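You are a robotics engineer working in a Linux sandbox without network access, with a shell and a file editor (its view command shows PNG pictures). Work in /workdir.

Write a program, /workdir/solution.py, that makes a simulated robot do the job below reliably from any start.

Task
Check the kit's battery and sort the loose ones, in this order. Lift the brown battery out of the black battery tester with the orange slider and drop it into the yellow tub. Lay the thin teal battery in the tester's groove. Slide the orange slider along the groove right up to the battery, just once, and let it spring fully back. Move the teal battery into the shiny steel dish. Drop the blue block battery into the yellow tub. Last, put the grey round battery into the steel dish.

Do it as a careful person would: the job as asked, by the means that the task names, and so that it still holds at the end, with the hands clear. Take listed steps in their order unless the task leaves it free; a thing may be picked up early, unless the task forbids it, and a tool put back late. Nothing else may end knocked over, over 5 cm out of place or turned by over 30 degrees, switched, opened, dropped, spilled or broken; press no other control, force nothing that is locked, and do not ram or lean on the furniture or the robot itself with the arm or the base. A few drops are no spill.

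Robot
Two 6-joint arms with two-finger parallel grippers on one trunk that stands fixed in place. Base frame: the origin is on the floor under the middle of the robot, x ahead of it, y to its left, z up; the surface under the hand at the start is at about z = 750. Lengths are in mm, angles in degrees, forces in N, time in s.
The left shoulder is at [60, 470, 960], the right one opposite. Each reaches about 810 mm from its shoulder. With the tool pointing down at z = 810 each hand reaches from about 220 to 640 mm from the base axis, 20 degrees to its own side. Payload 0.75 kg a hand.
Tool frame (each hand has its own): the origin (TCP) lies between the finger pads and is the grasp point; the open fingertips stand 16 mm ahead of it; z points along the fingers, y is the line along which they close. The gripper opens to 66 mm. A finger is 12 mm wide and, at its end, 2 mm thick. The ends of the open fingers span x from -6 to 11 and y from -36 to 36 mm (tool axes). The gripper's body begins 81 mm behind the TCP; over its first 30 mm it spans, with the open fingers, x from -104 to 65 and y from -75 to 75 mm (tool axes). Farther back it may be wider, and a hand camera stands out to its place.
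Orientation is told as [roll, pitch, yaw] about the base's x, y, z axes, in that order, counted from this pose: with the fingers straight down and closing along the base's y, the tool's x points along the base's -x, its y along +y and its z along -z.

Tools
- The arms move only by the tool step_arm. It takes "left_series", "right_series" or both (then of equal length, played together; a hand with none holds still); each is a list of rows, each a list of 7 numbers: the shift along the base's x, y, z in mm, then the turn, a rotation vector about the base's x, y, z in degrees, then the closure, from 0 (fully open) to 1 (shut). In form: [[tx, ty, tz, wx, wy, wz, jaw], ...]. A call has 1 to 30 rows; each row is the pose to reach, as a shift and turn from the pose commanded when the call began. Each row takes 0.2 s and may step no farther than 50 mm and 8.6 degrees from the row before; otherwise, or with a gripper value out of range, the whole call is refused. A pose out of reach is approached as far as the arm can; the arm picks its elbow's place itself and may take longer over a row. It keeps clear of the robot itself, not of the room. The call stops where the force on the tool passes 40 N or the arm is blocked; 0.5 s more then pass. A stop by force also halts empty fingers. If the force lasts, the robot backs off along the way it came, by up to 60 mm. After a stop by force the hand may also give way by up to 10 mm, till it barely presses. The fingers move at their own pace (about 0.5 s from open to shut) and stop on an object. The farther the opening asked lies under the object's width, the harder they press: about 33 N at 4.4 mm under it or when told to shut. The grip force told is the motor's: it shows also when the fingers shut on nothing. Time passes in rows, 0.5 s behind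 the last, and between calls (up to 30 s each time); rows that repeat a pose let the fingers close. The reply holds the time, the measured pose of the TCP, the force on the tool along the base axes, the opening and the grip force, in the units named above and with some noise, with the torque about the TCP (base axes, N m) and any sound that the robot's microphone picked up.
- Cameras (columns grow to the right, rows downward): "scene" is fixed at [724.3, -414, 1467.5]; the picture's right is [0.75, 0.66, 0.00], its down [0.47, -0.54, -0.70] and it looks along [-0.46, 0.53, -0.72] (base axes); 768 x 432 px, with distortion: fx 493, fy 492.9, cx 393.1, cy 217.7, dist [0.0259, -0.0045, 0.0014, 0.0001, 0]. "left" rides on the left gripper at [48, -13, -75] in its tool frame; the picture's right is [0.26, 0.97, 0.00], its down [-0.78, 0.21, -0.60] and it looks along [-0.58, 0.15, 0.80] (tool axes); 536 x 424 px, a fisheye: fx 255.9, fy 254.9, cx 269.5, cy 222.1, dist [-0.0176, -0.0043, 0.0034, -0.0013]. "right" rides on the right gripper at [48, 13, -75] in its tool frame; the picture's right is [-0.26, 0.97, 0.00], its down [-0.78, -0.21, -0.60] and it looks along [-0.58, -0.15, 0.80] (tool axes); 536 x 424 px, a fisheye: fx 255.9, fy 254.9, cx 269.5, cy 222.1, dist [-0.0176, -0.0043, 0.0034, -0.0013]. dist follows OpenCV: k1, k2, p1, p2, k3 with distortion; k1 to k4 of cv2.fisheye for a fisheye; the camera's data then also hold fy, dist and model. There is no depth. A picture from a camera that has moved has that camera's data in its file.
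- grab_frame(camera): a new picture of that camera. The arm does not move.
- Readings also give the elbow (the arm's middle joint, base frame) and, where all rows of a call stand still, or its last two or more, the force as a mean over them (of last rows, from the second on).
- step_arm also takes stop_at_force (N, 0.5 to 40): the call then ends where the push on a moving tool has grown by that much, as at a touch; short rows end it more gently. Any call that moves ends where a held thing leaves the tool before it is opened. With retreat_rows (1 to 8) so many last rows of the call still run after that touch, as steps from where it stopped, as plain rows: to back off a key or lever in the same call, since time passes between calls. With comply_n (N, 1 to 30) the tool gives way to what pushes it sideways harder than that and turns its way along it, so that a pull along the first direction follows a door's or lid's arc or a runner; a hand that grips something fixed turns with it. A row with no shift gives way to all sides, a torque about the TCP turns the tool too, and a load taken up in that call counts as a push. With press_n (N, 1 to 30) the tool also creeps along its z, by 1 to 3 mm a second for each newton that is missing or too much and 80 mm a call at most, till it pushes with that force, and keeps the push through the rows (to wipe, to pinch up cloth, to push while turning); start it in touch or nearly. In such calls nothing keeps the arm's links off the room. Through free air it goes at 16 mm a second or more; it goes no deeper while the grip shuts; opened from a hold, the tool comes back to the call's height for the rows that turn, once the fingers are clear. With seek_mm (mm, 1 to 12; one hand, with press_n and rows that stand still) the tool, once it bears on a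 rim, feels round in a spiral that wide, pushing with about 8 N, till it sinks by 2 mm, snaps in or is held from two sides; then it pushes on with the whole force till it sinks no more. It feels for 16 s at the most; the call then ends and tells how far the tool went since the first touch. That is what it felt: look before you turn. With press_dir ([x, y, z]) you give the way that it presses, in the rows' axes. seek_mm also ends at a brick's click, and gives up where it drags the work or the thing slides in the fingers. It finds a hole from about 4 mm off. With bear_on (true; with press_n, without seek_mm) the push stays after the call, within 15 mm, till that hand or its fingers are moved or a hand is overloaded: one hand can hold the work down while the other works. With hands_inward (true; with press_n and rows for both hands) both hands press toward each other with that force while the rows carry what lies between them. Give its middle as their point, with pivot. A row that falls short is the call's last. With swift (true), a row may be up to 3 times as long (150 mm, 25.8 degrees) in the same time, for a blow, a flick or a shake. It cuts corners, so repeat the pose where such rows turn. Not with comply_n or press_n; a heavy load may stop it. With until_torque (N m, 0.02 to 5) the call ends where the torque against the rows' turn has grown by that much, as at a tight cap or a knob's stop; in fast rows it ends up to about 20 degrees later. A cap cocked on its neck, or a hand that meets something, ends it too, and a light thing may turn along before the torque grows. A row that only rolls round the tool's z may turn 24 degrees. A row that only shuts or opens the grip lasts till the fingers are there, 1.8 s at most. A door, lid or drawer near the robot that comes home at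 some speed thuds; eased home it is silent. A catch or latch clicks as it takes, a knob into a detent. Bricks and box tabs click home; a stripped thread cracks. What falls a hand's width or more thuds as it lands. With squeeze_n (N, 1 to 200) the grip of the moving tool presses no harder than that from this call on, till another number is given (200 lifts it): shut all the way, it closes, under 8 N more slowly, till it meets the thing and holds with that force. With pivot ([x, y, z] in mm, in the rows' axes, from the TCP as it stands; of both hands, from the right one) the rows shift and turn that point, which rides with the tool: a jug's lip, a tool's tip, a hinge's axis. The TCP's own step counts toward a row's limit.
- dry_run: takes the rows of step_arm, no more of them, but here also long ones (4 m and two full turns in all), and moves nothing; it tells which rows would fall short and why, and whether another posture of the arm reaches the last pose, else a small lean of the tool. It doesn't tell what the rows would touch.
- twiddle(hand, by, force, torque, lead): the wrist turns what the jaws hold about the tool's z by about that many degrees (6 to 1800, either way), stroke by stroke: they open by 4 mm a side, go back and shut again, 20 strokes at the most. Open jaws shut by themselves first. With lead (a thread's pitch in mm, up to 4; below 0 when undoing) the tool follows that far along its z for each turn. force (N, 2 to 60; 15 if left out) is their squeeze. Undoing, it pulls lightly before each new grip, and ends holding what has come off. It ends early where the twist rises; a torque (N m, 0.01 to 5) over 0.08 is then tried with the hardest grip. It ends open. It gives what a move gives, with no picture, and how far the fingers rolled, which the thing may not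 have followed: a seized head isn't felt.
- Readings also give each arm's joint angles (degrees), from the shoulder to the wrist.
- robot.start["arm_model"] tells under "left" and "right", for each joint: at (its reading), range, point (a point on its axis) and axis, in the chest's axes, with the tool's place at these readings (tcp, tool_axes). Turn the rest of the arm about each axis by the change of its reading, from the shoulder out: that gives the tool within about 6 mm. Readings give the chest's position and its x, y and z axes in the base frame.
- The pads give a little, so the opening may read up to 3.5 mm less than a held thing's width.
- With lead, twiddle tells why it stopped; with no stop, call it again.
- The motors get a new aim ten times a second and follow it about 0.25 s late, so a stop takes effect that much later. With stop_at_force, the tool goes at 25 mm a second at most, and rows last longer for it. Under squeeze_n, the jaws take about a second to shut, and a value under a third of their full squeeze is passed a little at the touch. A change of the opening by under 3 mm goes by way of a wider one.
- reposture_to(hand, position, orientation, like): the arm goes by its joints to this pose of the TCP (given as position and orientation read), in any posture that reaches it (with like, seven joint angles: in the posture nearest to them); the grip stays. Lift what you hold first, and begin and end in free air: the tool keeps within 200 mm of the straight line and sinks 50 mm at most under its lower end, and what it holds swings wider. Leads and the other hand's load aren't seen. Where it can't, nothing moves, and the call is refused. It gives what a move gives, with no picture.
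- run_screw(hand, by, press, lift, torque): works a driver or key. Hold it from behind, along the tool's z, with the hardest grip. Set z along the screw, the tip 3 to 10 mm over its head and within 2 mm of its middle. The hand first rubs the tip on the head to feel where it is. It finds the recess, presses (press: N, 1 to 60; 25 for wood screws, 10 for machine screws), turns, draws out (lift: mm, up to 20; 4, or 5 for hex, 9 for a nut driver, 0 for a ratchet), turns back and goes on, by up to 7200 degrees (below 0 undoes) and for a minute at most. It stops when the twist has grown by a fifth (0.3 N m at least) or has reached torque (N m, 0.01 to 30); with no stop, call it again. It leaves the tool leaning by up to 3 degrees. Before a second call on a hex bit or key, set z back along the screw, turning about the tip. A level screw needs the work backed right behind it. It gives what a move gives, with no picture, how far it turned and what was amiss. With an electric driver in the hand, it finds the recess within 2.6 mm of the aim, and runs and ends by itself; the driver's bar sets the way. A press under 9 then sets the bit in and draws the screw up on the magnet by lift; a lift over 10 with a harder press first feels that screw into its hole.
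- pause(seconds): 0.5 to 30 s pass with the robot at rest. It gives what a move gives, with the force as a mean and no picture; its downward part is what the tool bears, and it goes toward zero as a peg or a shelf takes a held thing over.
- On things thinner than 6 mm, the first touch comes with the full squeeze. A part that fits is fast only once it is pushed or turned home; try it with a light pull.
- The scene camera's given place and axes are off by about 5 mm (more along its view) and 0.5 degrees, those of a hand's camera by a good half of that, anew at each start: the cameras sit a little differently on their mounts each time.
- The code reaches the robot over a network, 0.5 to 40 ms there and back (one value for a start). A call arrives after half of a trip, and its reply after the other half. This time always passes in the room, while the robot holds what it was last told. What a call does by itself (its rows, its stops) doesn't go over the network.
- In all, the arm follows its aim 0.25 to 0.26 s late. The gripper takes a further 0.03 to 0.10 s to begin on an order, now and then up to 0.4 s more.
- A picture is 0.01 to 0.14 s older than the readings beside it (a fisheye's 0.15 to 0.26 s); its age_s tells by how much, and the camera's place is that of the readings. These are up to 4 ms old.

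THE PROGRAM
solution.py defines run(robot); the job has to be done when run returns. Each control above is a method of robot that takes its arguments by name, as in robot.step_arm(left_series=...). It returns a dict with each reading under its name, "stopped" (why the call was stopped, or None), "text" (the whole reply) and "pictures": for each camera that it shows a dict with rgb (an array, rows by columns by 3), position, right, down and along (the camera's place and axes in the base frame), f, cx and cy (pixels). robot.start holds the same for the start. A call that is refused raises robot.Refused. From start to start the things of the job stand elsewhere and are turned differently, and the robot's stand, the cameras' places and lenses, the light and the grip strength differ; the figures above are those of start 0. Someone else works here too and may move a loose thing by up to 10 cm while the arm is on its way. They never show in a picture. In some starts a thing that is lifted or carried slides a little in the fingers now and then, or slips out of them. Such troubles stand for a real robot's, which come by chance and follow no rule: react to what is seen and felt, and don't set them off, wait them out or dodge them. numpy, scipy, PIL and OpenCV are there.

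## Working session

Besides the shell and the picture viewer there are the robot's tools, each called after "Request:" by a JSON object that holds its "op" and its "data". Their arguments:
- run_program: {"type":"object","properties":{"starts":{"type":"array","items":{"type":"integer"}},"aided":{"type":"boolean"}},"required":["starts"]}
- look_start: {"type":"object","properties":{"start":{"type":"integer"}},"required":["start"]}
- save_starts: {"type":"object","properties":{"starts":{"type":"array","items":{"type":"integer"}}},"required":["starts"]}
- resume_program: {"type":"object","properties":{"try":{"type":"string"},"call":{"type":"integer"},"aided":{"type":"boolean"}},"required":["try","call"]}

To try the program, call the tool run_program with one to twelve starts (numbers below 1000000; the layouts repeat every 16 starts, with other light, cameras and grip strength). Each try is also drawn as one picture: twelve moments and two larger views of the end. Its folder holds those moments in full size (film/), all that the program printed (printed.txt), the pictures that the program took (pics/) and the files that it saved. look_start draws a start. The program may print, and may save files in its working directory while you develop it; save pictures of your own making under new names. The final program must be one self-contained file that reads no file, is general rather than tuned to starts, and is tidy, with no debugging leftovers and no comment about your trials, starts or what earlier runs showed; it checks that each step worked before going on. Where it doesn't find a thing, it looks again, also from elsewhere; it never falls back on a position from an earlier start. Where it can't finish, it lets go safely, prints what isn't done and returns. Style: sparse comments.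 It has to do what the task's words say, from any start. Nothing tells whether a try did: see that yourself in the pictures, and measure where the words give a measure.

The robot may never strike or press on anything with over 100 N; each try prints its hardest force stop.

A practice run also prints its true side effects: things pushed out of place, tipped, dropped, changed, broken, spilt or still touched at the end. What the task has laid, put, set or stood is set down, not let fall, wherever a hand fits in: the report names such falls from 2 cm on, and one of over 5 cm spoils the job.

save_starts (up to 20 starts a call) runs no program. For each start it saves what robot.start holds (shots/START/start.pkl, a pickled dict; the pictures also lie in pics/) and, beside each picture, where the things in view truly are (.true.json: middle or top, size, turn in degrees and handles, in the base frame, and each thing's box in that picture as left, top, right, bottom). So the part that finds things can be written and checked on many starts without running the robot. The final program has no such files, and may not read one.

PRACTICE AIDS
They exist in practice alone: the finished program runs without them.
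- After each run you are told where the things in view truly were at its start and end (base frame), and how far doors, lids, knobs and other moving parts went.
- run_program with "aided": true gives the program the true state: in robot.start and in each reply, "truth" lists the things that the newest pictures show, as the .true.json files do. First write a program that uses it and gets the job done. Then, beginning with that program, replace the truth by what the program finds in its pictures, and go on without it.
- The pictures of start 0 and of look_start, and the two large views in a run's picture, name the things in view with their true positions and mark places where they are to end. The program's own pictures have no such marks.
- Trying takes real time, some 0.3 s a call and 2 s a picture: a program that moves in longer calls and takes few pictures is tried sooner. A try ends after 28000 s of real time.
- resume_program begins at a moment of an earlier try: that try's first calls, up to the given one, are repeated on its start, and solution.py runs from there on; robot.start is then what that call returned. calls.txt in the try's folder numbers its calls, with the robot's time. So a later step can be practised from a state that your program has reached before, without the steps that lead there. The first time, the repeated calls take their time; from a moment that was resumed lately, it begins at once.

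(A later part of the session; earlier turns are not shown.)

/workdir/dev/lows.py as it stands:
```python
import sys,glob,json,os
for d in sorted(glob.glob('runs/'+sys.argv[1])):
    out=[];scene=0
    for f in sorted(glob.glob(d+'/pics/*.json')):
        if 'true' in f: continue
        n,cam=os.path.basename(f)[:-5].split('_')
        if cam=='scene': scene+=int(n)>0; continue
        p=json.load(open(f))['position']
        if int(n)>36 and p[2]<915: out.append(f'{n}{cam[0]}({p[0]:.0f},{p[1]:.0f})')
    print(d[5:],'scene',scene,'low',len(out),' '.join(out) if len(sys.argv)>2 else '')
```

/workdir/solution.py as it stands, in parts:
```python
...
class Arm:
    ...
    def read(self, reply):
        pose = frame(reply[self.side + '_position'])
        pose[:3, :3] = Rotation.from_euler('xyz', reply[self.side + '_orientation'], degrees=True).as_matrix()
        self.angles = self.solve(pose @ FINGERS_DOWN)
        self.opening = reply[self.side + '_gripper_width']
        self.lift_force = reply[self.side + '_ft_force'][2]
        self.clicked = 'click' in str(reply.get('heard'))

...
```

Request:
{"op": "run_program", "data": {"starts": [3208,3209,3210,3211,3212,3213,3214,3215]}}

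```text
start 3208: the program ran to its end; ended at 355 s after 202 calls; force stops 0; side effects: none; picture: runs/033_start3208/film.png
truly, at the start (base frame, mm): double-a battery middle [420.0, 111.0, 771.0], turned -90.0 degrees; spent battery tub middle [395.0, -80.0, 785.0], turned -90.0 degrees; triple-a battery middle [599.0, 174.0, 755.0], turned -90.0 degrees; tester groove top [420.0, 111.0, 764.0], turned -90.0 degrees; tester slider middle [420.0, 78.0, 773.0], slid to -0.0 (shut 0.0, open 14.0); steel parts dish middle [587.0, 49.0, 758.0], turned -153.0 degrees; block battery middle [307.0, 224.0, 774.0], turned 73.0 degrees; rechargeable battery middle [406.0, 366.0, 757.0], turned 12.0 degrees; double-a battery middle [375.0, -80.0, 760.0], turned -82.0 degrees; triple-a battery middle [398.0, -83.0, 758.0], turned -99.0 degrees; triple-a battery middle [418.0, -74.0, 758.0], turned -86.0 degrees; battery tester middle [410.0, 110.0, 764.0], turned -90.0 degrees; red holder lead middle [526.0, 236.0, 751.0]; drilled plywood offcut middle [515.0, -162.0, 754.0], turned -8.0 degrees; black holder lead middle [555.0, 214.0, 751.0]; black motor lead middle [551.0, 335.0, 751.0]
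truly, at the end (base frame, mm): spent battery tub middle [395.0, -80.0, 785.0], turned -90.0 degrees; triple-a battery middle [567.0, 50.0, 757.0], turned -63.0 degrees; tester groove top [427.0, 106.0, 764.0], turned -90.0 degrees; tester slider middle [427.0, 72.0, 773.0], slid to -0.0 (shut 0.0, open 14.0); steel parts dish middle [587.0, 47.0, 758.0], turned -153.0 degrees; block battery middle [402.0, -87.0, 777.0], turned 90.0 degrees; rechargeable battery middle [610.0, 54.0, 759.0], turned -62.0 degrees; microfibre cloth middle [342.0, -482.0, 753.0], its own corners [[239.0, -375.0, 753.0], [233.0, -579.0, 753.0], [439.0, -586.0, 753.0], [445.0, -381.0, 754.0]], 100% lying open; sponge middle [530.0, -410.0, 766.0]; dynamo crank middle [507.0, 737.0, 818.0], turned to 0.0 degrees (shut 0.0, open 360.0); red motor lead middle [552.0, 341.0, 751.0]; black motor lead middle [551.0, 335.0, 751.0]; large pulley middle [565.0, 306.0, 751.0], turned -103.0 degrees; drive belt middle [570.0, 306.0, 751.0]; round motor middle [596.0, 333.0, 756.0], turned -90.0 degrees; red holder lead middle [526.0, 236.0, 751.0]
truly, parts that move: tester slider slides from 0 (shut) to 14 (open) mm: -0 at the start, -0 to 12.7 on the way, -0 at the end; connector lever seven turns from 0 (shut) to 16 (open) degrees: -0 at the start, -0 to -0 on the way, -0 at the end; connector lever five turns from 0 (shut) to 16 (open) degrees: -0 at the start, -0 to -0 on the way, -0 at the end; connector lever eight turns from 0 (shut) to 16 (open) degrees: -0 at the start, -0 to -0 on the way, -0 at the end; connector lever six turns from 0 (shut) to 16 (open) degrees: -0 at the start, -0 to -0 on the way, -0 at the end; holder second spring slides from 0 (shut) to 9 (open) mm: -0 at the start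, -0 to -0 on the way, -0 at the end; dynamo crank turns from 0 (shut) to 360 (open) degrees: 0 at the start, 0 to 0 on the way, 0 at the end; sprung jaw slides from 0 (shut) to 3 (open) mm: -0 at the start, -0 to -0 on the way, -0 at the end

start 3209: the program ran to its end; ended at 312 s after 177 calls; force stops 0; side effects: none; picture: runs/033_start3209/film.png
truly, at the start (base frame, mm): double-a battery middle [370.0, 61.0, 771.0], turned -90.0 degrees; spent battery tub middle [345.0, -130.0, 785.0], turned -90.0 degrees; triple-a battery middle [549.0, 124.0, 755.0], turned -90.0 degrees; tester groove top [370.0, 61.0, 764.0], turned -90.0 degrees; tester slider middle [370.0, 28.0, 773.0], slid to -0.0 (shut 0.0, open 14.0); steel parts dish middle [513.0, 4.0, 758.0], turned -133.0 degrees; block battery middle [262.0, 175.0, 774.0], turned 45.0 degrees; rechargeable battery middle [374.0, 194.0, 757.0], turned -110.0 degrees; double-a battery middle [325.0, -130.0, 760.0], turned -82.0 degrees; triple-a battery middle [348.0, -133.0, 758.0], turned -99.0 degrees; triple-a battery middle [368.0, -124.0, 758.0], turned -86.0 degrees; battery tester middle [360.0, 60.0, 764.0], turned -90.0 degrees; red holder lead middle [476.0, 186.0, 751.0]; black motor lead middle [501.0, 285.0, 751.0]; red motor lead middle [501.0, 291.0, 751.0]; large pulley middle [515.0, 256.0, 751.0], turned -103.0 degrees
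truly, at the end (base frame, mm): double-a battery middle [326.0, -122.0, 760.0], turned -86.0 degrees; spent battery tub middle [346.0, -130.0, 785.0], turned -90.0 degrees; triple-a battery middle [519.0, 22.0, 757.0], turned -43.0 degrees; tester groove top [384.0, 57.0, 764.0], turned -88.0 degrees; tester slider middle [385.0, 23.0, 773.0], slid to -0.0 (shut 0.0, open 14.0); steel parts dish middle [512.0, 0.0, 758.0], turned -133.0 degrees; block battery middle [363.0, -113.0, 766.0], turned -18.0 degrees; rechargeable battery middle [504.0, -11.0, 759.0], turned -73.0 degrees; microfibre cloth middle [292.0, -532.0, 753.0], its own corners [[189.0, -425.0, 753.0], [183.0, -629.0, 753.0], [389.0, -636.0, 753.0], [395.0, -431.0, 754.0]], 100% lying open; sponge middle [480.0, -460.0, 766.0]; dynamo crank middle [457.0, 687.0, 818.0], turned to 0.0 degrees (shut 0.0, open 360.0); propeller middle [589.0, 571.0, 810.0], turned -82.0 degrees; red motor lead middle [501.0, 291.0, 751.0]; black motor lead middle [501.0, 285.0, 751.0]; hand dynamo middle [460.0, 720.0, 773.0], turned -95.0 degrees; fan switch middle [613.0, 477.0, 776.0], turned to -14.0 degrees (shut -14.0, open 14.0)
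truly, parts that move: tester slider slides from 0 (shut) to 14 (open) mm: -0 at the start, -0 to 12.7 on the way, -0 at the end; connector lever seven turns from 0 (shut) to 16 (open) degrees: -0 at the start, -0 to -0 on the way, -0 at the end; connector lever five turns from 0 (shut) to 16 (open) degrees: -0 at the start, -0 to -0 on the way, -0 at the end; holder second spring slides from 0 (shut) to 9 (open) mm: -0 at the start, -0 to -0 on the way, -0 at the end; connector lever eight turns from 0 (shut) to 16 (open) degrees: -0 at the start, -0 to -0 on the way, -0 at the end; dynamo crank turns from 0 (shut) to 360 (open) degrees: 0 at the start, 0 to 0 on the way, 0 at the end; fan switch turns from -14 (shut) to 14 (open) degrees: -14 at the start, -14 to -14 on the way, -14 at the end; sprung jaw slides from 0 (shut) to 3 (open) mm: -0 at the start, -0 to -0 on the way, -0 at the end

start 3210: the program ran to its end; ended at 347 s after 186 calls; force stops 0; side effects: none; picture: runs/033_start3210/film.png
truly, at the start (base frame, mm): double-a battery middle [370.0, 61.0, 771.0], turned -90.0 degrees; spent battery tub middle [345.0, -130.0, 785.0], turned -90.0 degrees; triple-a battery middle [549.0, 124.0, 755.0], turned -90.0 degrees; tester groove top [370.0, 61.0, 764.0], turned -90.0 degrees; tester slider middle [370.0, 28.0, 773.0], slid to -0.0 (shut 0.0, open 14.0); steel parts dish middle [527.0, -1.0, 758.0], turned -91.0 degrees; block battery middle [288.0, 175.0, 774.0], turned -19.0 degrees; rechargeable battery middle [341.0, 313.0, 757.0], turned -169.0 degrees; double-a battery middle [325.0, -130.0, 760.0], turned -82.0 degrees; triple-a battery middle [348.0, -133.0, 758.0], turned -99.0 degrees; triple-a battery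 middle [368.0, -124.0, 758.0], turned -86.0 degrees; battery tester middle [360.0, 60.0, 764.0], turned -90.0 degrees; red holder lead middle [476.0, 186.0, 751.0]; black motor lead middle [501.0, 285.0, 751.0]; red motor lead middle [501.0, 291.0, 751.0]; drilled plywood offcut middle [465.0, -212.0, 754.0], turned -8.0 degrees
truly, at the end (base frame, mm): double-a battery middle [333.0, -134.0, 760.0], turned -97.0 degrees; spent battery tub middle [345.0, -130.0, 785.0], turned -90.0 degrees; triple-a battery middle [530.0, 18.0, 757.0], turned -32.0 degrees; tester groove top [373.0, 59.0, 764.0], turned -90.0 degrees; tester slider middle [373.0, 26.0, 773.0], slid to -0.0 (shut 0.0, open 14.0); steel parts dish middle [530.0, -1.0, 758.0], turned -91.0 degrees; block battery middle [355.0, -139.0, 773.0], turned -87.0 degrees; rechargeable battery middle [531.0, -22.0, 759.0], turned -30.0 degrees; microfibre cloth middle [292.0, -532.0, 753.0], its own corners [[189.0, -425.0, 753.0], [183.0, -629.0, 753.0], [389.0, -636.0, 753.0], [395.0, -431.0, 754.0]], 100% lying open; sponge middle [480.0, -460.0, 766.0]; dynamo crank middle [457.0, 687.0, 818.0], turned to 0.0 degrees (shut 0.0, open 360.0); propeller middle [589.0, 571.0, 810.0], turned -82.0 degrees; red motor lead middle [501.0, 291.0, 751.0]; black motor lead middle [501.0, 285.0, 751.0]; hand dynamo middle [460.0, 720.0, 773.0], turned -95.0 degrees; fan switch middle [613.0, 477.0, 776.0], turned to -14.0 degrees (shut -14.0, open 14.0)
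truly, parts that move: tester slider slides from 0 (shut) to 14 (open) mm: -0 at the start, -0 to 12.7 on the way, -0 at the end; connector lever seven turns from 0 (shut) to 16 (open) degrees: -0 at the start, -0 to -0 on the way, -0 at the end; connector lever five turns from 0 (shut) to 16 (open) degrees: -0 at the start, -0 to -0 on the way, -0 at the end; connector lever eight turns from 0 (shut) to 16 (open) degrees: -0 at the start, -0 to -0 on the way, -0 at the end; dynamo crank turns from 0 (shut) to 360 (open) degrees: 0 at the start, 0 to 0 on the way, 0 at the end; fan switch turns from -14 (shut) to 14 (open) degrees: -14 at the start, -14 to -14 on the way, -14 at the end; sprung jaw slides from 0 (shut) to 3 (open) mm: -0 at the start, -0 to -0 on the way, -0 at the end; connector lever six turns from 0 (shut) to 16 (open) degrees: -0 at the start, -0 to -0 on the way, -0 at the end

start 3211: the program ran to its end; ended at 326 s after 181 calls; force stops 0; side effects: none; picture: runs/033_start3211/film.png
truly, at the start (base frame, mm): double-a battery middle [370.0, 111.0, 771.0], turned -90.0 degrees; spent battery tub middle [345.0, -80.0, 785.0], turned -90.0 degrees; triple-a battery middle [549.0, 174.0, 755.0], turned -90.0 degrees; tester groove top [370.0, 111.0, 764.0], turned -90.0 degrees; tester slider middle [370.0, 78.0, 773.0], slid to -0.0 (shut 0.0, open 14.0); steel parts dish middle [569.0, 59.0, 758.0], turned 74.0 degrees; block battery middle [307.0, 214.0, 774.0], turned 102.0 degrees; rechargeable battery middle [351.0, 249.0, 757.0], turned 103.0 degrees; double-a battery middle [325.0, -80.0, 760.0], turned -82.0 degrees; triple-a battery middle [348.0, -83.0, 758.0], turned -99.0 degrees; triple-a battery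 middle [368.0, -74.0, 758.0], turned -86.0 degrees; drilled plywood offcut middle [465.0, -162.0, 754.0], turned -8.0 degrees; battery tester middle [360.0, 110.0, 764.0], turned -90.0 degrees; sprung jaw middle [601.0, -124.0, 767.0], slid to -0.0 (shut 0.0, open 3.0); test jig middle [595.0, -95.0, 764.0], turned -94.0 degrees; black test lead middle [655.0, -67.0, 776.0]
truly, at the end (base frame, mm): double-a battery middle [327.0, -79.0, 760.0], turned -83.0 degrees; spent battery tub middle [345.0, -80.0, 785.0], turned -90.0 degrees; triple-a battery middle [567.0, 79.0, 757.0], turned -16.0 degrees; tester groove top [378.0, 107.0, 764.0], turned -90.0 degrees; tester slider middle [378.0, 73.0, 773.0], slid to -0.0 (shut 0.0, open 14.0); steel parts dish middle [570.0, 58.0, 758.0], turned 74.0 degrees; block battery middle [345.0, -108.0, 770.0], turned 87.0 degrees; rechargeable battery middle [567.0, 37.0, 759.0], turned 133.0 degrees; microfibre cloth middle [292.0, -482.0, 753.0], its own corners [[189.0, -375.0, 753.0], [183.0, -579.0, 753.0], [389.0, -586.0, 753.0], [395.0, -381.0, 754.0]], 100% lying open; sponge middle [480.0, -410.0, 766.0]; red motor lead middle [502.0, 341.0, 751.0]; black motor lead middle [501.0, 335.0, 751.0]; large pulley middle [515.0, 306.0, 751.0], turned -103.0 degrees; drive belt middle [520.0, 306.0, 751.0]; round motor middle [546.0, 333.0, 756.0], turned -90.0 degrees; red holder lead middle [476.0, 236.0, 751.0]
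truly, parts that move: tester slider slides from 0 (shut) to 14 (open) mm: -0 at the start, -0 to 12.7 on the way, -0 at the end; sprung jaw slides from 0 (shut) to 3 (open) mm: -0 at the start, -0 to -0 on the way, -0 at the end; connector lever seven turns from 0 (shut) to 16 (open) degrees: -0 at the start, -0 to -0 on the way, -0 at the end; holder second spring slides from 0 (shut) to 9 (open) mm: -0 at the start, -0 to -0 on the way, -0 at the end; connector lever five turns from 0 (shut) to 16 (open) degrees: -0 at the start, -0 to -0 on the way, -0 at the end; round motor shaft turns from 0 (shut) to 360 (open) degrees: -0 at the start, -0 to -0 on the way, -0 at the end; supply voltage dial turns from 0 (shut) to 150 (open) degrees: 0 at the start, 0 to 0 on the way, 0 at the end; connector lever eight turns from 0 (shut) to 16 (open) degrees: -0 at the start, -0 to -0 on the way, -0 at the end

start 3212: the program ran to its end; ended at 355 s after 203 calls; force stops 0; side effects: none; picture: runs/033_start3212/film.png
truly, at the start (base frame, mm): double-a battery middle [370.0, 11.0, 771.0], turned -90.0 degrees; spent battery tub middle [345.0, -180.0, 785.0], turned -90.0 degrees; triple-a battery middle [549.0, 74.0, 755.0], turned -90.0 degrees; tester groove top [370.0, 11.0, 764.0], turned -90.0 degrees; tester slider middle [370.0, -22.0, 773.0], slid to -0.0 (shut 0.0, open 14.0); steel parts dish middle [461.0, -135.0, 758.0], turned -104.0 degrees; block battery middle [308.0, 98.0, 774.0], turned 33.0 degrees; rechargeable battery middle [369.0, 256.0, 757.0], turned -46.0 degrees; double-a battery middle [325.0, -180.0, 760.0], turned -82.0 degrees; triple-a battery middle [368.0, -174.0, 758.0], turned -86.0 degrees; triple-a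 battery middle [348.0, -183.0, 758.0], turned -99.0 degrees; battery tester middle [360.0, 10.0, 764.0], turned -90.0 degrees; drilled plywood offcut middle [465.0, -262.0, 754.0], turned -8.0 degrees; test jig middle [595.0, -195.0, 764.0], turned -94.0 degrees; sprung jaw middle [601.0, -224.0, 767.0], slid to -0.0 (shut 0.0, open 3.0); red holder lead middle [476.0, 136.0, 751.0]
truly, at the end (base frame, mm): double-a battery middle [326.0, -177.0, 760.0], turned -90.0 degrees; spent battery tub middle [345.0, -180.0, 785.0], turned -90.0 degrees; triple-a battery middle [460.0, -110.0, 757.0], turned -134.0 degrees; tester groove top [376.0, 14.0, 764.0], turned -89.0 degrees; tester slider middle [377.0, -20.0, 773.0], slid to -0.0 (shut 0.0, open 14.0); steel parts dish middle [462.0, -134.0, 758.0], turned -104.0 degrees; block battery middle [364.0, -163.0, 776.0], turned -23.0 degrees; rechargeable battery middle [465.0, -152.0, 759.0], turned -134.0 degrees; microfibre cloth middle [292.0, -582.0, 753.0], its own corners [[189.0, -475.0, 753.0], [183.0, -679.0, 753.0], [389.0, -686.0, 753.0], [395.0, -481.0, 754.0]], 100% lying open; sponge middle [480.0, -510.0, 766.0]; drilled plywood offcut middle [465.0, -262.0, 754.0], turned -8.0 degrees; double-a battery middle [310.0, -182.0, 760.0], turned -90.0 degrees; triple-a battery middle [369.0, -174.0, 758.0], turned -86.0 degrees; red motor lead middle [501.0, 241.0, 751.0]; black motor lead middle [501.0, 235.0, 751.0]; round motor middle [546.0, 234.0, 756.0], turned -90.0 degrees
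truly, parts that move: tester slider slides from 0 (shut) to 14 (open) mm: -0 at the start, -0 to 12.7 on the way, -0 at the end; sprung jaw slides from 0 (shut) to 3 (open) mm: -0 at the start, -0 to -0 on the way, -0 at the end; connector lever seven turns from 0 (shut) to 16 (open) degrees: -0 at the start, -0 to -0 on the way, -0 at the end; connector lever five turns from 0 (shut) to 16 (open) degrees: -0 at the start, -0 to -0 on the way, -0 at the end; holder second spring slides from 0 (shut) to 9 (open) mm: -0 at the start, -0 to -0 on the way, -0 at the end; dynamo crank turns from 0 (shut) to 360 (open) degrees: 0 at the start, 0 to 0 on the way, 0 at the end; connector lever eight turns from 0 (shut) to 16 (open) degrees: -0 at the start, -0 to -0 on the way, -0 at the end; connector lever six turns from 0 (shut) to 16 (open) degrees: -0 at the start, -0 to -0 on the way, -0 at the end

start 3213: the program ran to its end; ended at 304 s after 183 calls; force stops 0; side effects: none; picture: runs/033_start3213/film.png
truly, at the start (base frame, mm): double-a battery middle [370.0, 111.0, 771.0], turned -90.0 degrees; spent battery tub middle [345.0, -80.0, 785.0], turned -90.0 degrees; triple-a battery middle [549.0, 174.0, 755.0], turned -90.0 degrees; tester groove top [370.0, 111.0, 764.0], turned -90.0 degrees; tester slider middle [370.0, 78.0, 773.0], slid to -0.0 (shut 0.0, open 14.0); steel parts dish middle [509.0, 54.0, 758.0], turned -109.0 degrees; block battery middle [285.0, 200.0, 774.0], turned -90.0 degrees; rechargeable battery middle [369.0, 235.0, 757.0], turned 15.0 degrees; double-a battery middle [325.0, -80.0, 760.0], turned -82.0 degrees; triple-a battery middle [348.0, -83.0, 758.0], turned -99.0 degrees; triple-a battery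 middle [368.0, -74.0, 758.0], turned -86.0 degrees; drilled plywood offcut middle [465.0, -162.0, 754.0], turned -8.0 degrees; battery tester middle [360.0, 110.0, 764.0], turned -90.0 degrees; black motor lead middle [501.0, 335.0, 751.0]; red motor lead middle [501.0, 341.0, 751.0]; large pulley middle [515.0, 306.0, 751.0], turned -103.0 degrees
truly, at the end (base frame, mm): double-a battery middle [326.0, -88.0, 760.0], turned -85.0 degrees; spent battery tub middle [345.0, -80.0, 785.0], turned -90.0 degrees; triple-a battery middle [505.0, 77.0, 757.0], turned -19.0 degrees; tester groove top [372.0, 108.0, 764.0], turned -91.0 degrees; tester slider middle [371.0, 75.0, 773.0], slid to -0.0 (shut 0.0, open 14.0); steel parts dish middle [509.0, 56.0, 758.0], turned -109.0 degrees; block battery middle [344.0, -89.0, 770.0], turned -84.0 degrees; rechargeable battery middle [506.0, 32.0, 759.0], turned 10.0 degrees; microfibre cloth middle [292.0, -482.0, 753.0], its own corners [[189.0, -375.0, 753.0], [183.0, -579.0, 753.0], [389.0, -586.0, 753.0], [395.0, -381.0, 754.0]], 100% lying open; sponge middle [480.0, -410.0, 766.0]; red motor lead middle [501.0, 341.0, 751.0]; black motor lead middle [501.0, 335.0, 751.0]; dynamo crank middle [457.0, 737.0, 818.0], turned to 0.0 degrees (shut 0.0, open 360.0); large pulley middle [515.0, 306.0, 751.0], turned -103.0 degrees; drive belt middle [520.0, 306.0, 751.0]; propeller middle [589.0, 621.0, 810.0], turned -82.0 degrees
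truly, parts that move: tester slider slides from 0 (shut) to 14 (open) mm: -0 at the start, -0 to 12.7 on the way, -0 at the end; connector lever seven turns from 0 (shut) to 16 (open) degrees: -0 at the start, -0 to -0 on the way, -0 at the end; connector lever five turns from 0 (shut) to 16 (open) degrees: -0 at the start, -0 to -0 on the way, -0 at the end; dynamo crank turns from 0 (shut) to 360 (open) degrees: 0 at the start, 0 to 0 on the way, 0 at the end; connector lever eight turns from 0 (shut) to 16 (open) degrees: -0 at the start, -0 to -0 on the way, -0 at the end; sprung jaw slides from 0 (shut) to 3 (open) mm: -0 at the start, -0 to -0 on the way, -0 at the end; holder second spring slides from 0 (shut) to 9 (open) mm: -0 at the start, -0 to -0 on the way, -0 at the end; connector lever six turns from 0 (shut) to 16 (open) degrees: -0 at the start, -0 to -0 on the way, -0 at the end

start 3214: the program ran to its end; ended at 329 s after 198 calls; force stops 0; side effects: none; picture: runs/033_start3214/film.png
truly, at the start (base frame, mm): double-a battery middle [370.0, 111.0, 771.0], turned -90.0 degrees; spent battery tub middle [345.0, -80.0, 785.0], turned -90.0 degrees; triple-a battery middle [549.0, 174.0, 755.0], turned -90.0 degrees; tester groove top [370.0, 111.0, 764.0], turned -90.0 degrees; tester slider middle [370.0, 78.0, 773.0], slid to -0.0 (shut 0.0, open 14.0); steel parts dish middle [478.0, 49.0, 758.0], turned 71.0 degrees; block battery middle [257.0, 216.0, 774.0], turned -58.0 degrees; rechargeable battery middle [365.0, 352.0, 757.0], turned -76.0 degrees; double-a battery middle [325.0, -80.0, 760.0], turned -82.0 degrees; triple-a battery middle [348.0, -83.0, 758.0], turned -99.0 degrees; triple-a battery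 middle [368.0, -74.0, 758.0], turned -86.0 degrees; red motor lead middle [501.0, 341.0, 751.0]; black motor lead middle [501.0, 335.0, 751.0]; large pulley middle [515.0, 306.0, 751.0], turned -103.0 degrees; drive belt middle [520.0, 306.0, 751.0]; round motor middle [546.0, 334.0, 756.0], turned -90.0 degrees
truly, at the end (base frame, mm): double-a battery middle [347.0, -115.0, 760.0], turned 0.0 degrees; spent battery tub middle [345.0, -80.0, 785.0], turned -90.0 degrees; triple-a battery middle [487.0, 67.0, 757.0], turned -49.0 degrees; tester groove top [382.0, 103.0, 764.0], turned -89.0 degrees; tester slider middle [383.0, 70.0, 773.0], slid to -0.0 (shut 0.0, open 14.0); steel parts dish middle [478.0, 47.0, 758.0], turned 71.0 degrees; block battery middle [333.0, -73.0, 773.0], turned 5.0 degrees; rechargeable battery middle [465.0, 31.0, 759.0], turned -79.0 degrees; microfibre cloth middle [292.0, -482.0, 753.0], its own corners [[189.0, -375.0, 753.0], [183.0, -579.0, 753.0], [389.0, -586.0, 753.0], [395.0, -381.0, 754.0]], 100% lying open; sponge middle [480.0, -410.0, 766.0]; red motor lead middle [501.0, 341.0, 751.0]; black motor lead middle [501.0, 335.0, 751.0]; dynamo crank middle [457.0, 737.0, 818.0], turned to 0.0 degrees (shut 0.0, open 360.0); large pulley middle [515.0, 306.0, 751.0], turned -103.0 degrees; drive belt middle [520.0, 306.0, 751.0]; round motor middle [546.0, 334.0, 756.0], turned -90.0 degrees
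truly, parts that move: tester slider slides from 0 (shut) to 14 (open) mm: -0 at the start, -0 to 12.6 on the way, -0 at the end; connector lever seven turns from 0 (shut) to 16 (open) degrees: -0 at the start, -0 to -0 on the way, -0 at the end; connector lever five turns from 0 (shut) to 16 (open) degrees: -0 at the start, -0 to -0 on the way, -0 at the end; holder second spring slides from 0 (shut) to 9 (open) mm: -0 at the start, -0 to -0 on the way, -0 at the end; connector lever eight turns from 0 (shut) to 16 (open) degrees: -0 at the start, -0 to -0 on the way, -0 at the end; dynamo crank turns from 0 (shut) to 360 (open) degrees: 0 at the start, 0 to 0 on the way, 0 at the end; sprung jaw slides from 0 (shut) to 3 (open) mm: -0 at the start, -0 to -0 on the way, -0 at the end; connector lever six turns from 0 (shut) to 16 (open) degrees: -0 at the start, -0 to -0 on the way, -0 at the end

start 3215: the program ran to its end; ended at 289 s after 174 calls; force stops 0; side effects: none; picture: runs/033_start3215/film.png
truly, at the start (base frame, mm): double-a battery middle [370.0, 111.0, 771.0], turned -90.0 degrees; spent battery tub middle [345.0, -80.0, 785.0], turned -90.0 degrees; triple-a battery middle [549.0, 174.0, 755.0], turned -90.0 degrees; tester groove top [370.0, 111.0, 764.0], turned -90.0 degrees; tester slider middle [370.0, 78.0, 773.0], slid to -0.0 (shut 0.0, open 14.0); steel parts dish middle [492.0, 45.0, 758.0], turned 82.0 degrees; block battery middle [272.0, 208.0, 774.0], turned -95.0 degrees; rechargeable battery middle [373.0, 228.0, 757.0], turned -63.0 degrees; double-a battery middle [325.0, -80.0, 760.0], turned -82.0 degrees; triple-a battery middle [348.0, -83.0, 758.0], turned -99.0 degrees; triple-a battery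 middle [368.0, -74.0, 758.0], turned -86.0 degrees; drilled plywood offcut middle [465.0, -162.0, 754.0], turned -8.0 degrees; battery tester middle [360.0, 110.0, 764.0], turned -90.0 degrees; test jig middle [595.0, -95.0, 764.0], turned -94.0 degrees; sprung jaw middle [601.0, -124.0, 767.0], slid to -0.0 (shut 0.0, open 3.0); black test lead middle [655.0, -67.0, 776.0]
truly, at the end (base frame, mm): double-a battery middle [325.0, -78.0, 760.0], turned -88.0 degrees; spent battery tub middle [345.0, -80.0, 785.0], turned -90.0 degrees; triple-a battery middle [497.0, 63.0, 757.0], turned -38.0 degrees; tester groove top [381.0, 106.0, 764.0], turned -91.0 degrees; tester slider middle [380.0, 73.0, 773.0], slid to -0.0 (shut 0.0, open 14.0); steel parts dish middle [492.0, 44.0, 758.0], turned 82.0 degrees; block battery middle [362.0, -99.0, 772.0], turned -92.0 degrees; rechargeable battery middle [485.0, 27.0, 759.0], turned -68.0 degrees; microfibre cloth middle [292.0, -482.0, 753.0], its own corners [[189.0, -375.0, 753.0], [183.0, -579.0, 753.0], [389.0, -586.0, 753.0], [395.0, -381.0, 754.0]], 100% lying open; sponge middle [480.0, -410.0, 766.0]; red motor lead middle [501.0, 341.0, 751.0]; black motor lead middle [501.0, 335.0, 751.0]; large pulley middle [515.0, 306.0, 751.0], turned -103.0 degrees; drive belt middle [520.0, 306.0, 751.0]; round motor middle [546.0, 334.0, 756.0], turned -90.0 degrees; small pulley middle [531.0, 301.0, 752.0], turned -103.0 degrees
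truly, parts that move: tester slider slides from 0 (shut) to 14 (open) mm: -0 at the start, -0 to 12.7 on the way, -0 at the end; sprung jaw slides from 0 (shut) to 3 (open) mm: -0 at the start, -0 to -0 on the way, -0 at the end; connector lever seven turns from 0 (shut) to 16 (open) degrees: -0 at the start, -0 to -0 on the way, -0 at the end; connector lever five turns from 0 (shut) to 16 (open) degrees: -0 at the start, -0 to -0 on the way, -0 at the end; holder second spring slides from 0 (shut) to 9 (open) mm: -0 at the start, -0 to -0 on the way, -0 at the end; connector lever eight turns from 0 (shut) to 16 (open) degrees: -0 at the start, -0 to -0 on the way, -0 at the end; round motor shaft turns from 0 (shut) to 360 (open) degrees: -0 at the start, -0 to -0 on the way, -0 at the end; dynamo crank turns from 0 (shut) to 360 (open) degrees: 0 at the start, 0 to 0 on the way, 0 at the end
```

```bash
cd /workdir; cmp solution.py dev/final_v2.py && cmp solution.py runs/033_start3215/solution.py && echo "final file unchanged"; for d in runs/033*; do echo -n "$(wc -c < $d/printed.txt) "; done; echo; python3 dev/lows.py '033*' v | sed 's/([^)]*)//g'; python3 - <<'E'
import glob,json,os,cv2,numpy as np
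tiles=[]
for d in sorted(glob.glob('runs/03[23]*')):
    P=[(f,json.load(open(f))['position']) for f in sorted(glob.glob(d+'/pics/*.json')) if 'true' not in f and 'scene' not in f]
    # the pictures at the slider: the longest stretch of consecutive low pictures; its last one is at the end of the stroke
    best=[];cur=[]
    for f,p in P+[(None,[0,0,9999])]:
        if p[2]<915: cur.append(f)
        else:
            if len(cur)>len(best): best=cur
            cur=[]
    im=cv2.imread(best[-1][:-5]+'.png')[0:230,170:400].copy()
    cv2.putText(im,d[-4:]+' n=%d'%len(best),(3,222),0,0.5,(0,255,255),2); tiles.append(im)
for n in (60,67):
    f=min(glob.glob('runs/033_start3208/pics/*.png'),key=lambda f:abs(int(os.path.basename(f)[:3])-n))
    im=cv2.resize(cv2.imread(f)[0:280,130:410],(230,230)); cv2.putText(im,'3208 '+os.path.basename(f)[:3],(3,222),0,0.5,(0,255,255),2); tiles.append(im)
cv2.imwrite('/tmp/m.png',np.vstack([np.hstack(tiles[i:i+6]) for i in range(0,18,6)]))
E
```

```text
final file unchanged
0 0 0 0 0 0 0 0 
033_start3208 scene 0 low 15 048l 061l 079l 082l 097l 113l 117l 121l 133l 146l 162l 174l 191l 215l 227l
033_start3209 scene 0 low 12 049r 082l 095l 112l 116l 120l 132l 145l 160l 173l 189l 201l
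033_start3210 scene 0 low 12 049r 082l 095l 112l 116l 119l 132l 145l 160l 171l 189l 210l
033_start3211 scene 0 low 13 047l 061l 078l 091l 106l 111l 114l 127l 140l 156l 167l 192l 205l
033_start3212 scene 0 low 14 045r 069r 081l 096l 111l 115l 119l 135r 147r 162r 174r 191l 217r 229r
033_start3213 scene 1 low 14 055l 069l 086l 099l 103l 118l 122l 126l 138l 151l 165l 178l 195l 207l
033_start3214 scene 0 low 17 047l 050l 064l 082l 095l 110l 114l 118l 122l 134l 147l 150l 166l 178l 195l 209l 223l
033_start3215 scene 0 low 13 048l 062l 079l 092l 107l 112l 115l 128l 142l 158l 169l 184l 197l
```

View /tmp/m.png

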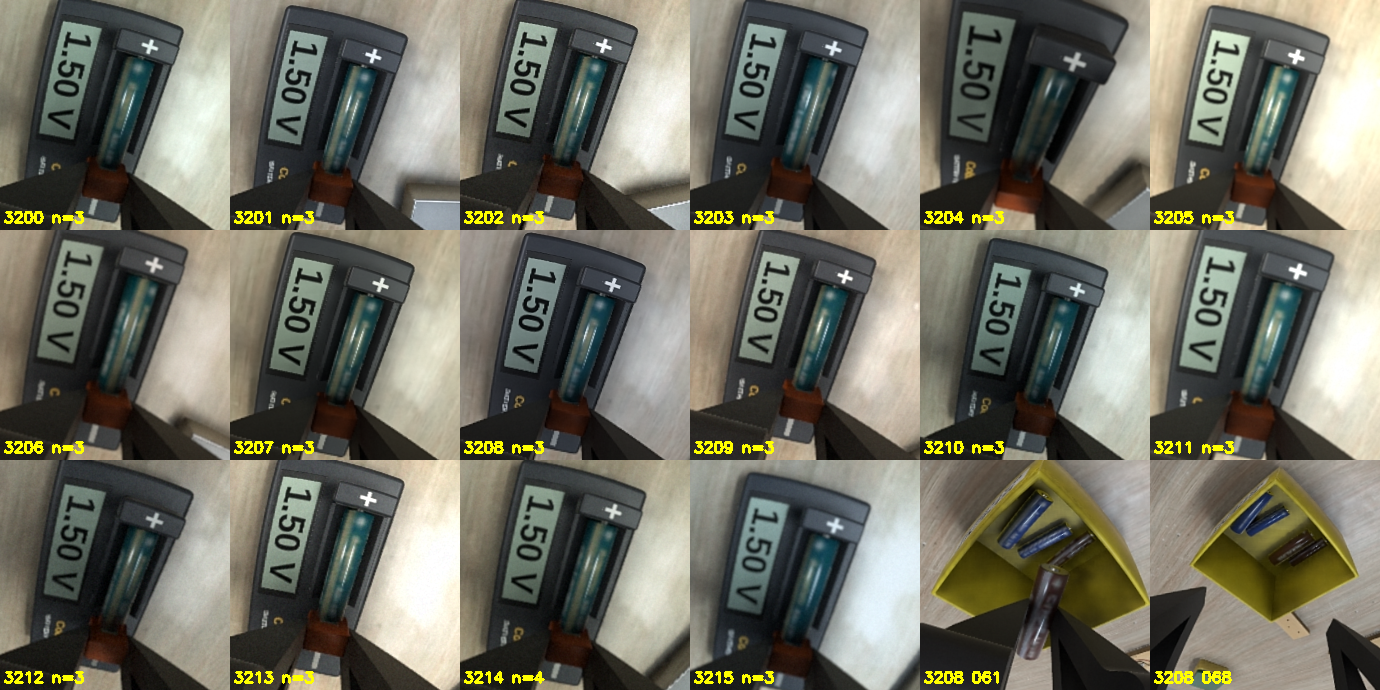

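```bash
cd /workdir && cmp solution.py dev/final_v2.py && echo identical && python3 -c "import ast;ast.parse(open('solution.py').read());print('parses')" && wc -l solution.py && grep -nE "^(import|from) |open\(|truth|imwrite|imread|pickle|np\.(save|load)" solution.py
```

```text
identical
parses
1483 solution.py
7:import itertools
8:import math
9:from contextlib import suppress
10:from functools import cached_property
12:import cv2
13:import numpy as np
14:from scipy.optimize import least_squares
15:from scipy.spatial.transform import Rotation
```

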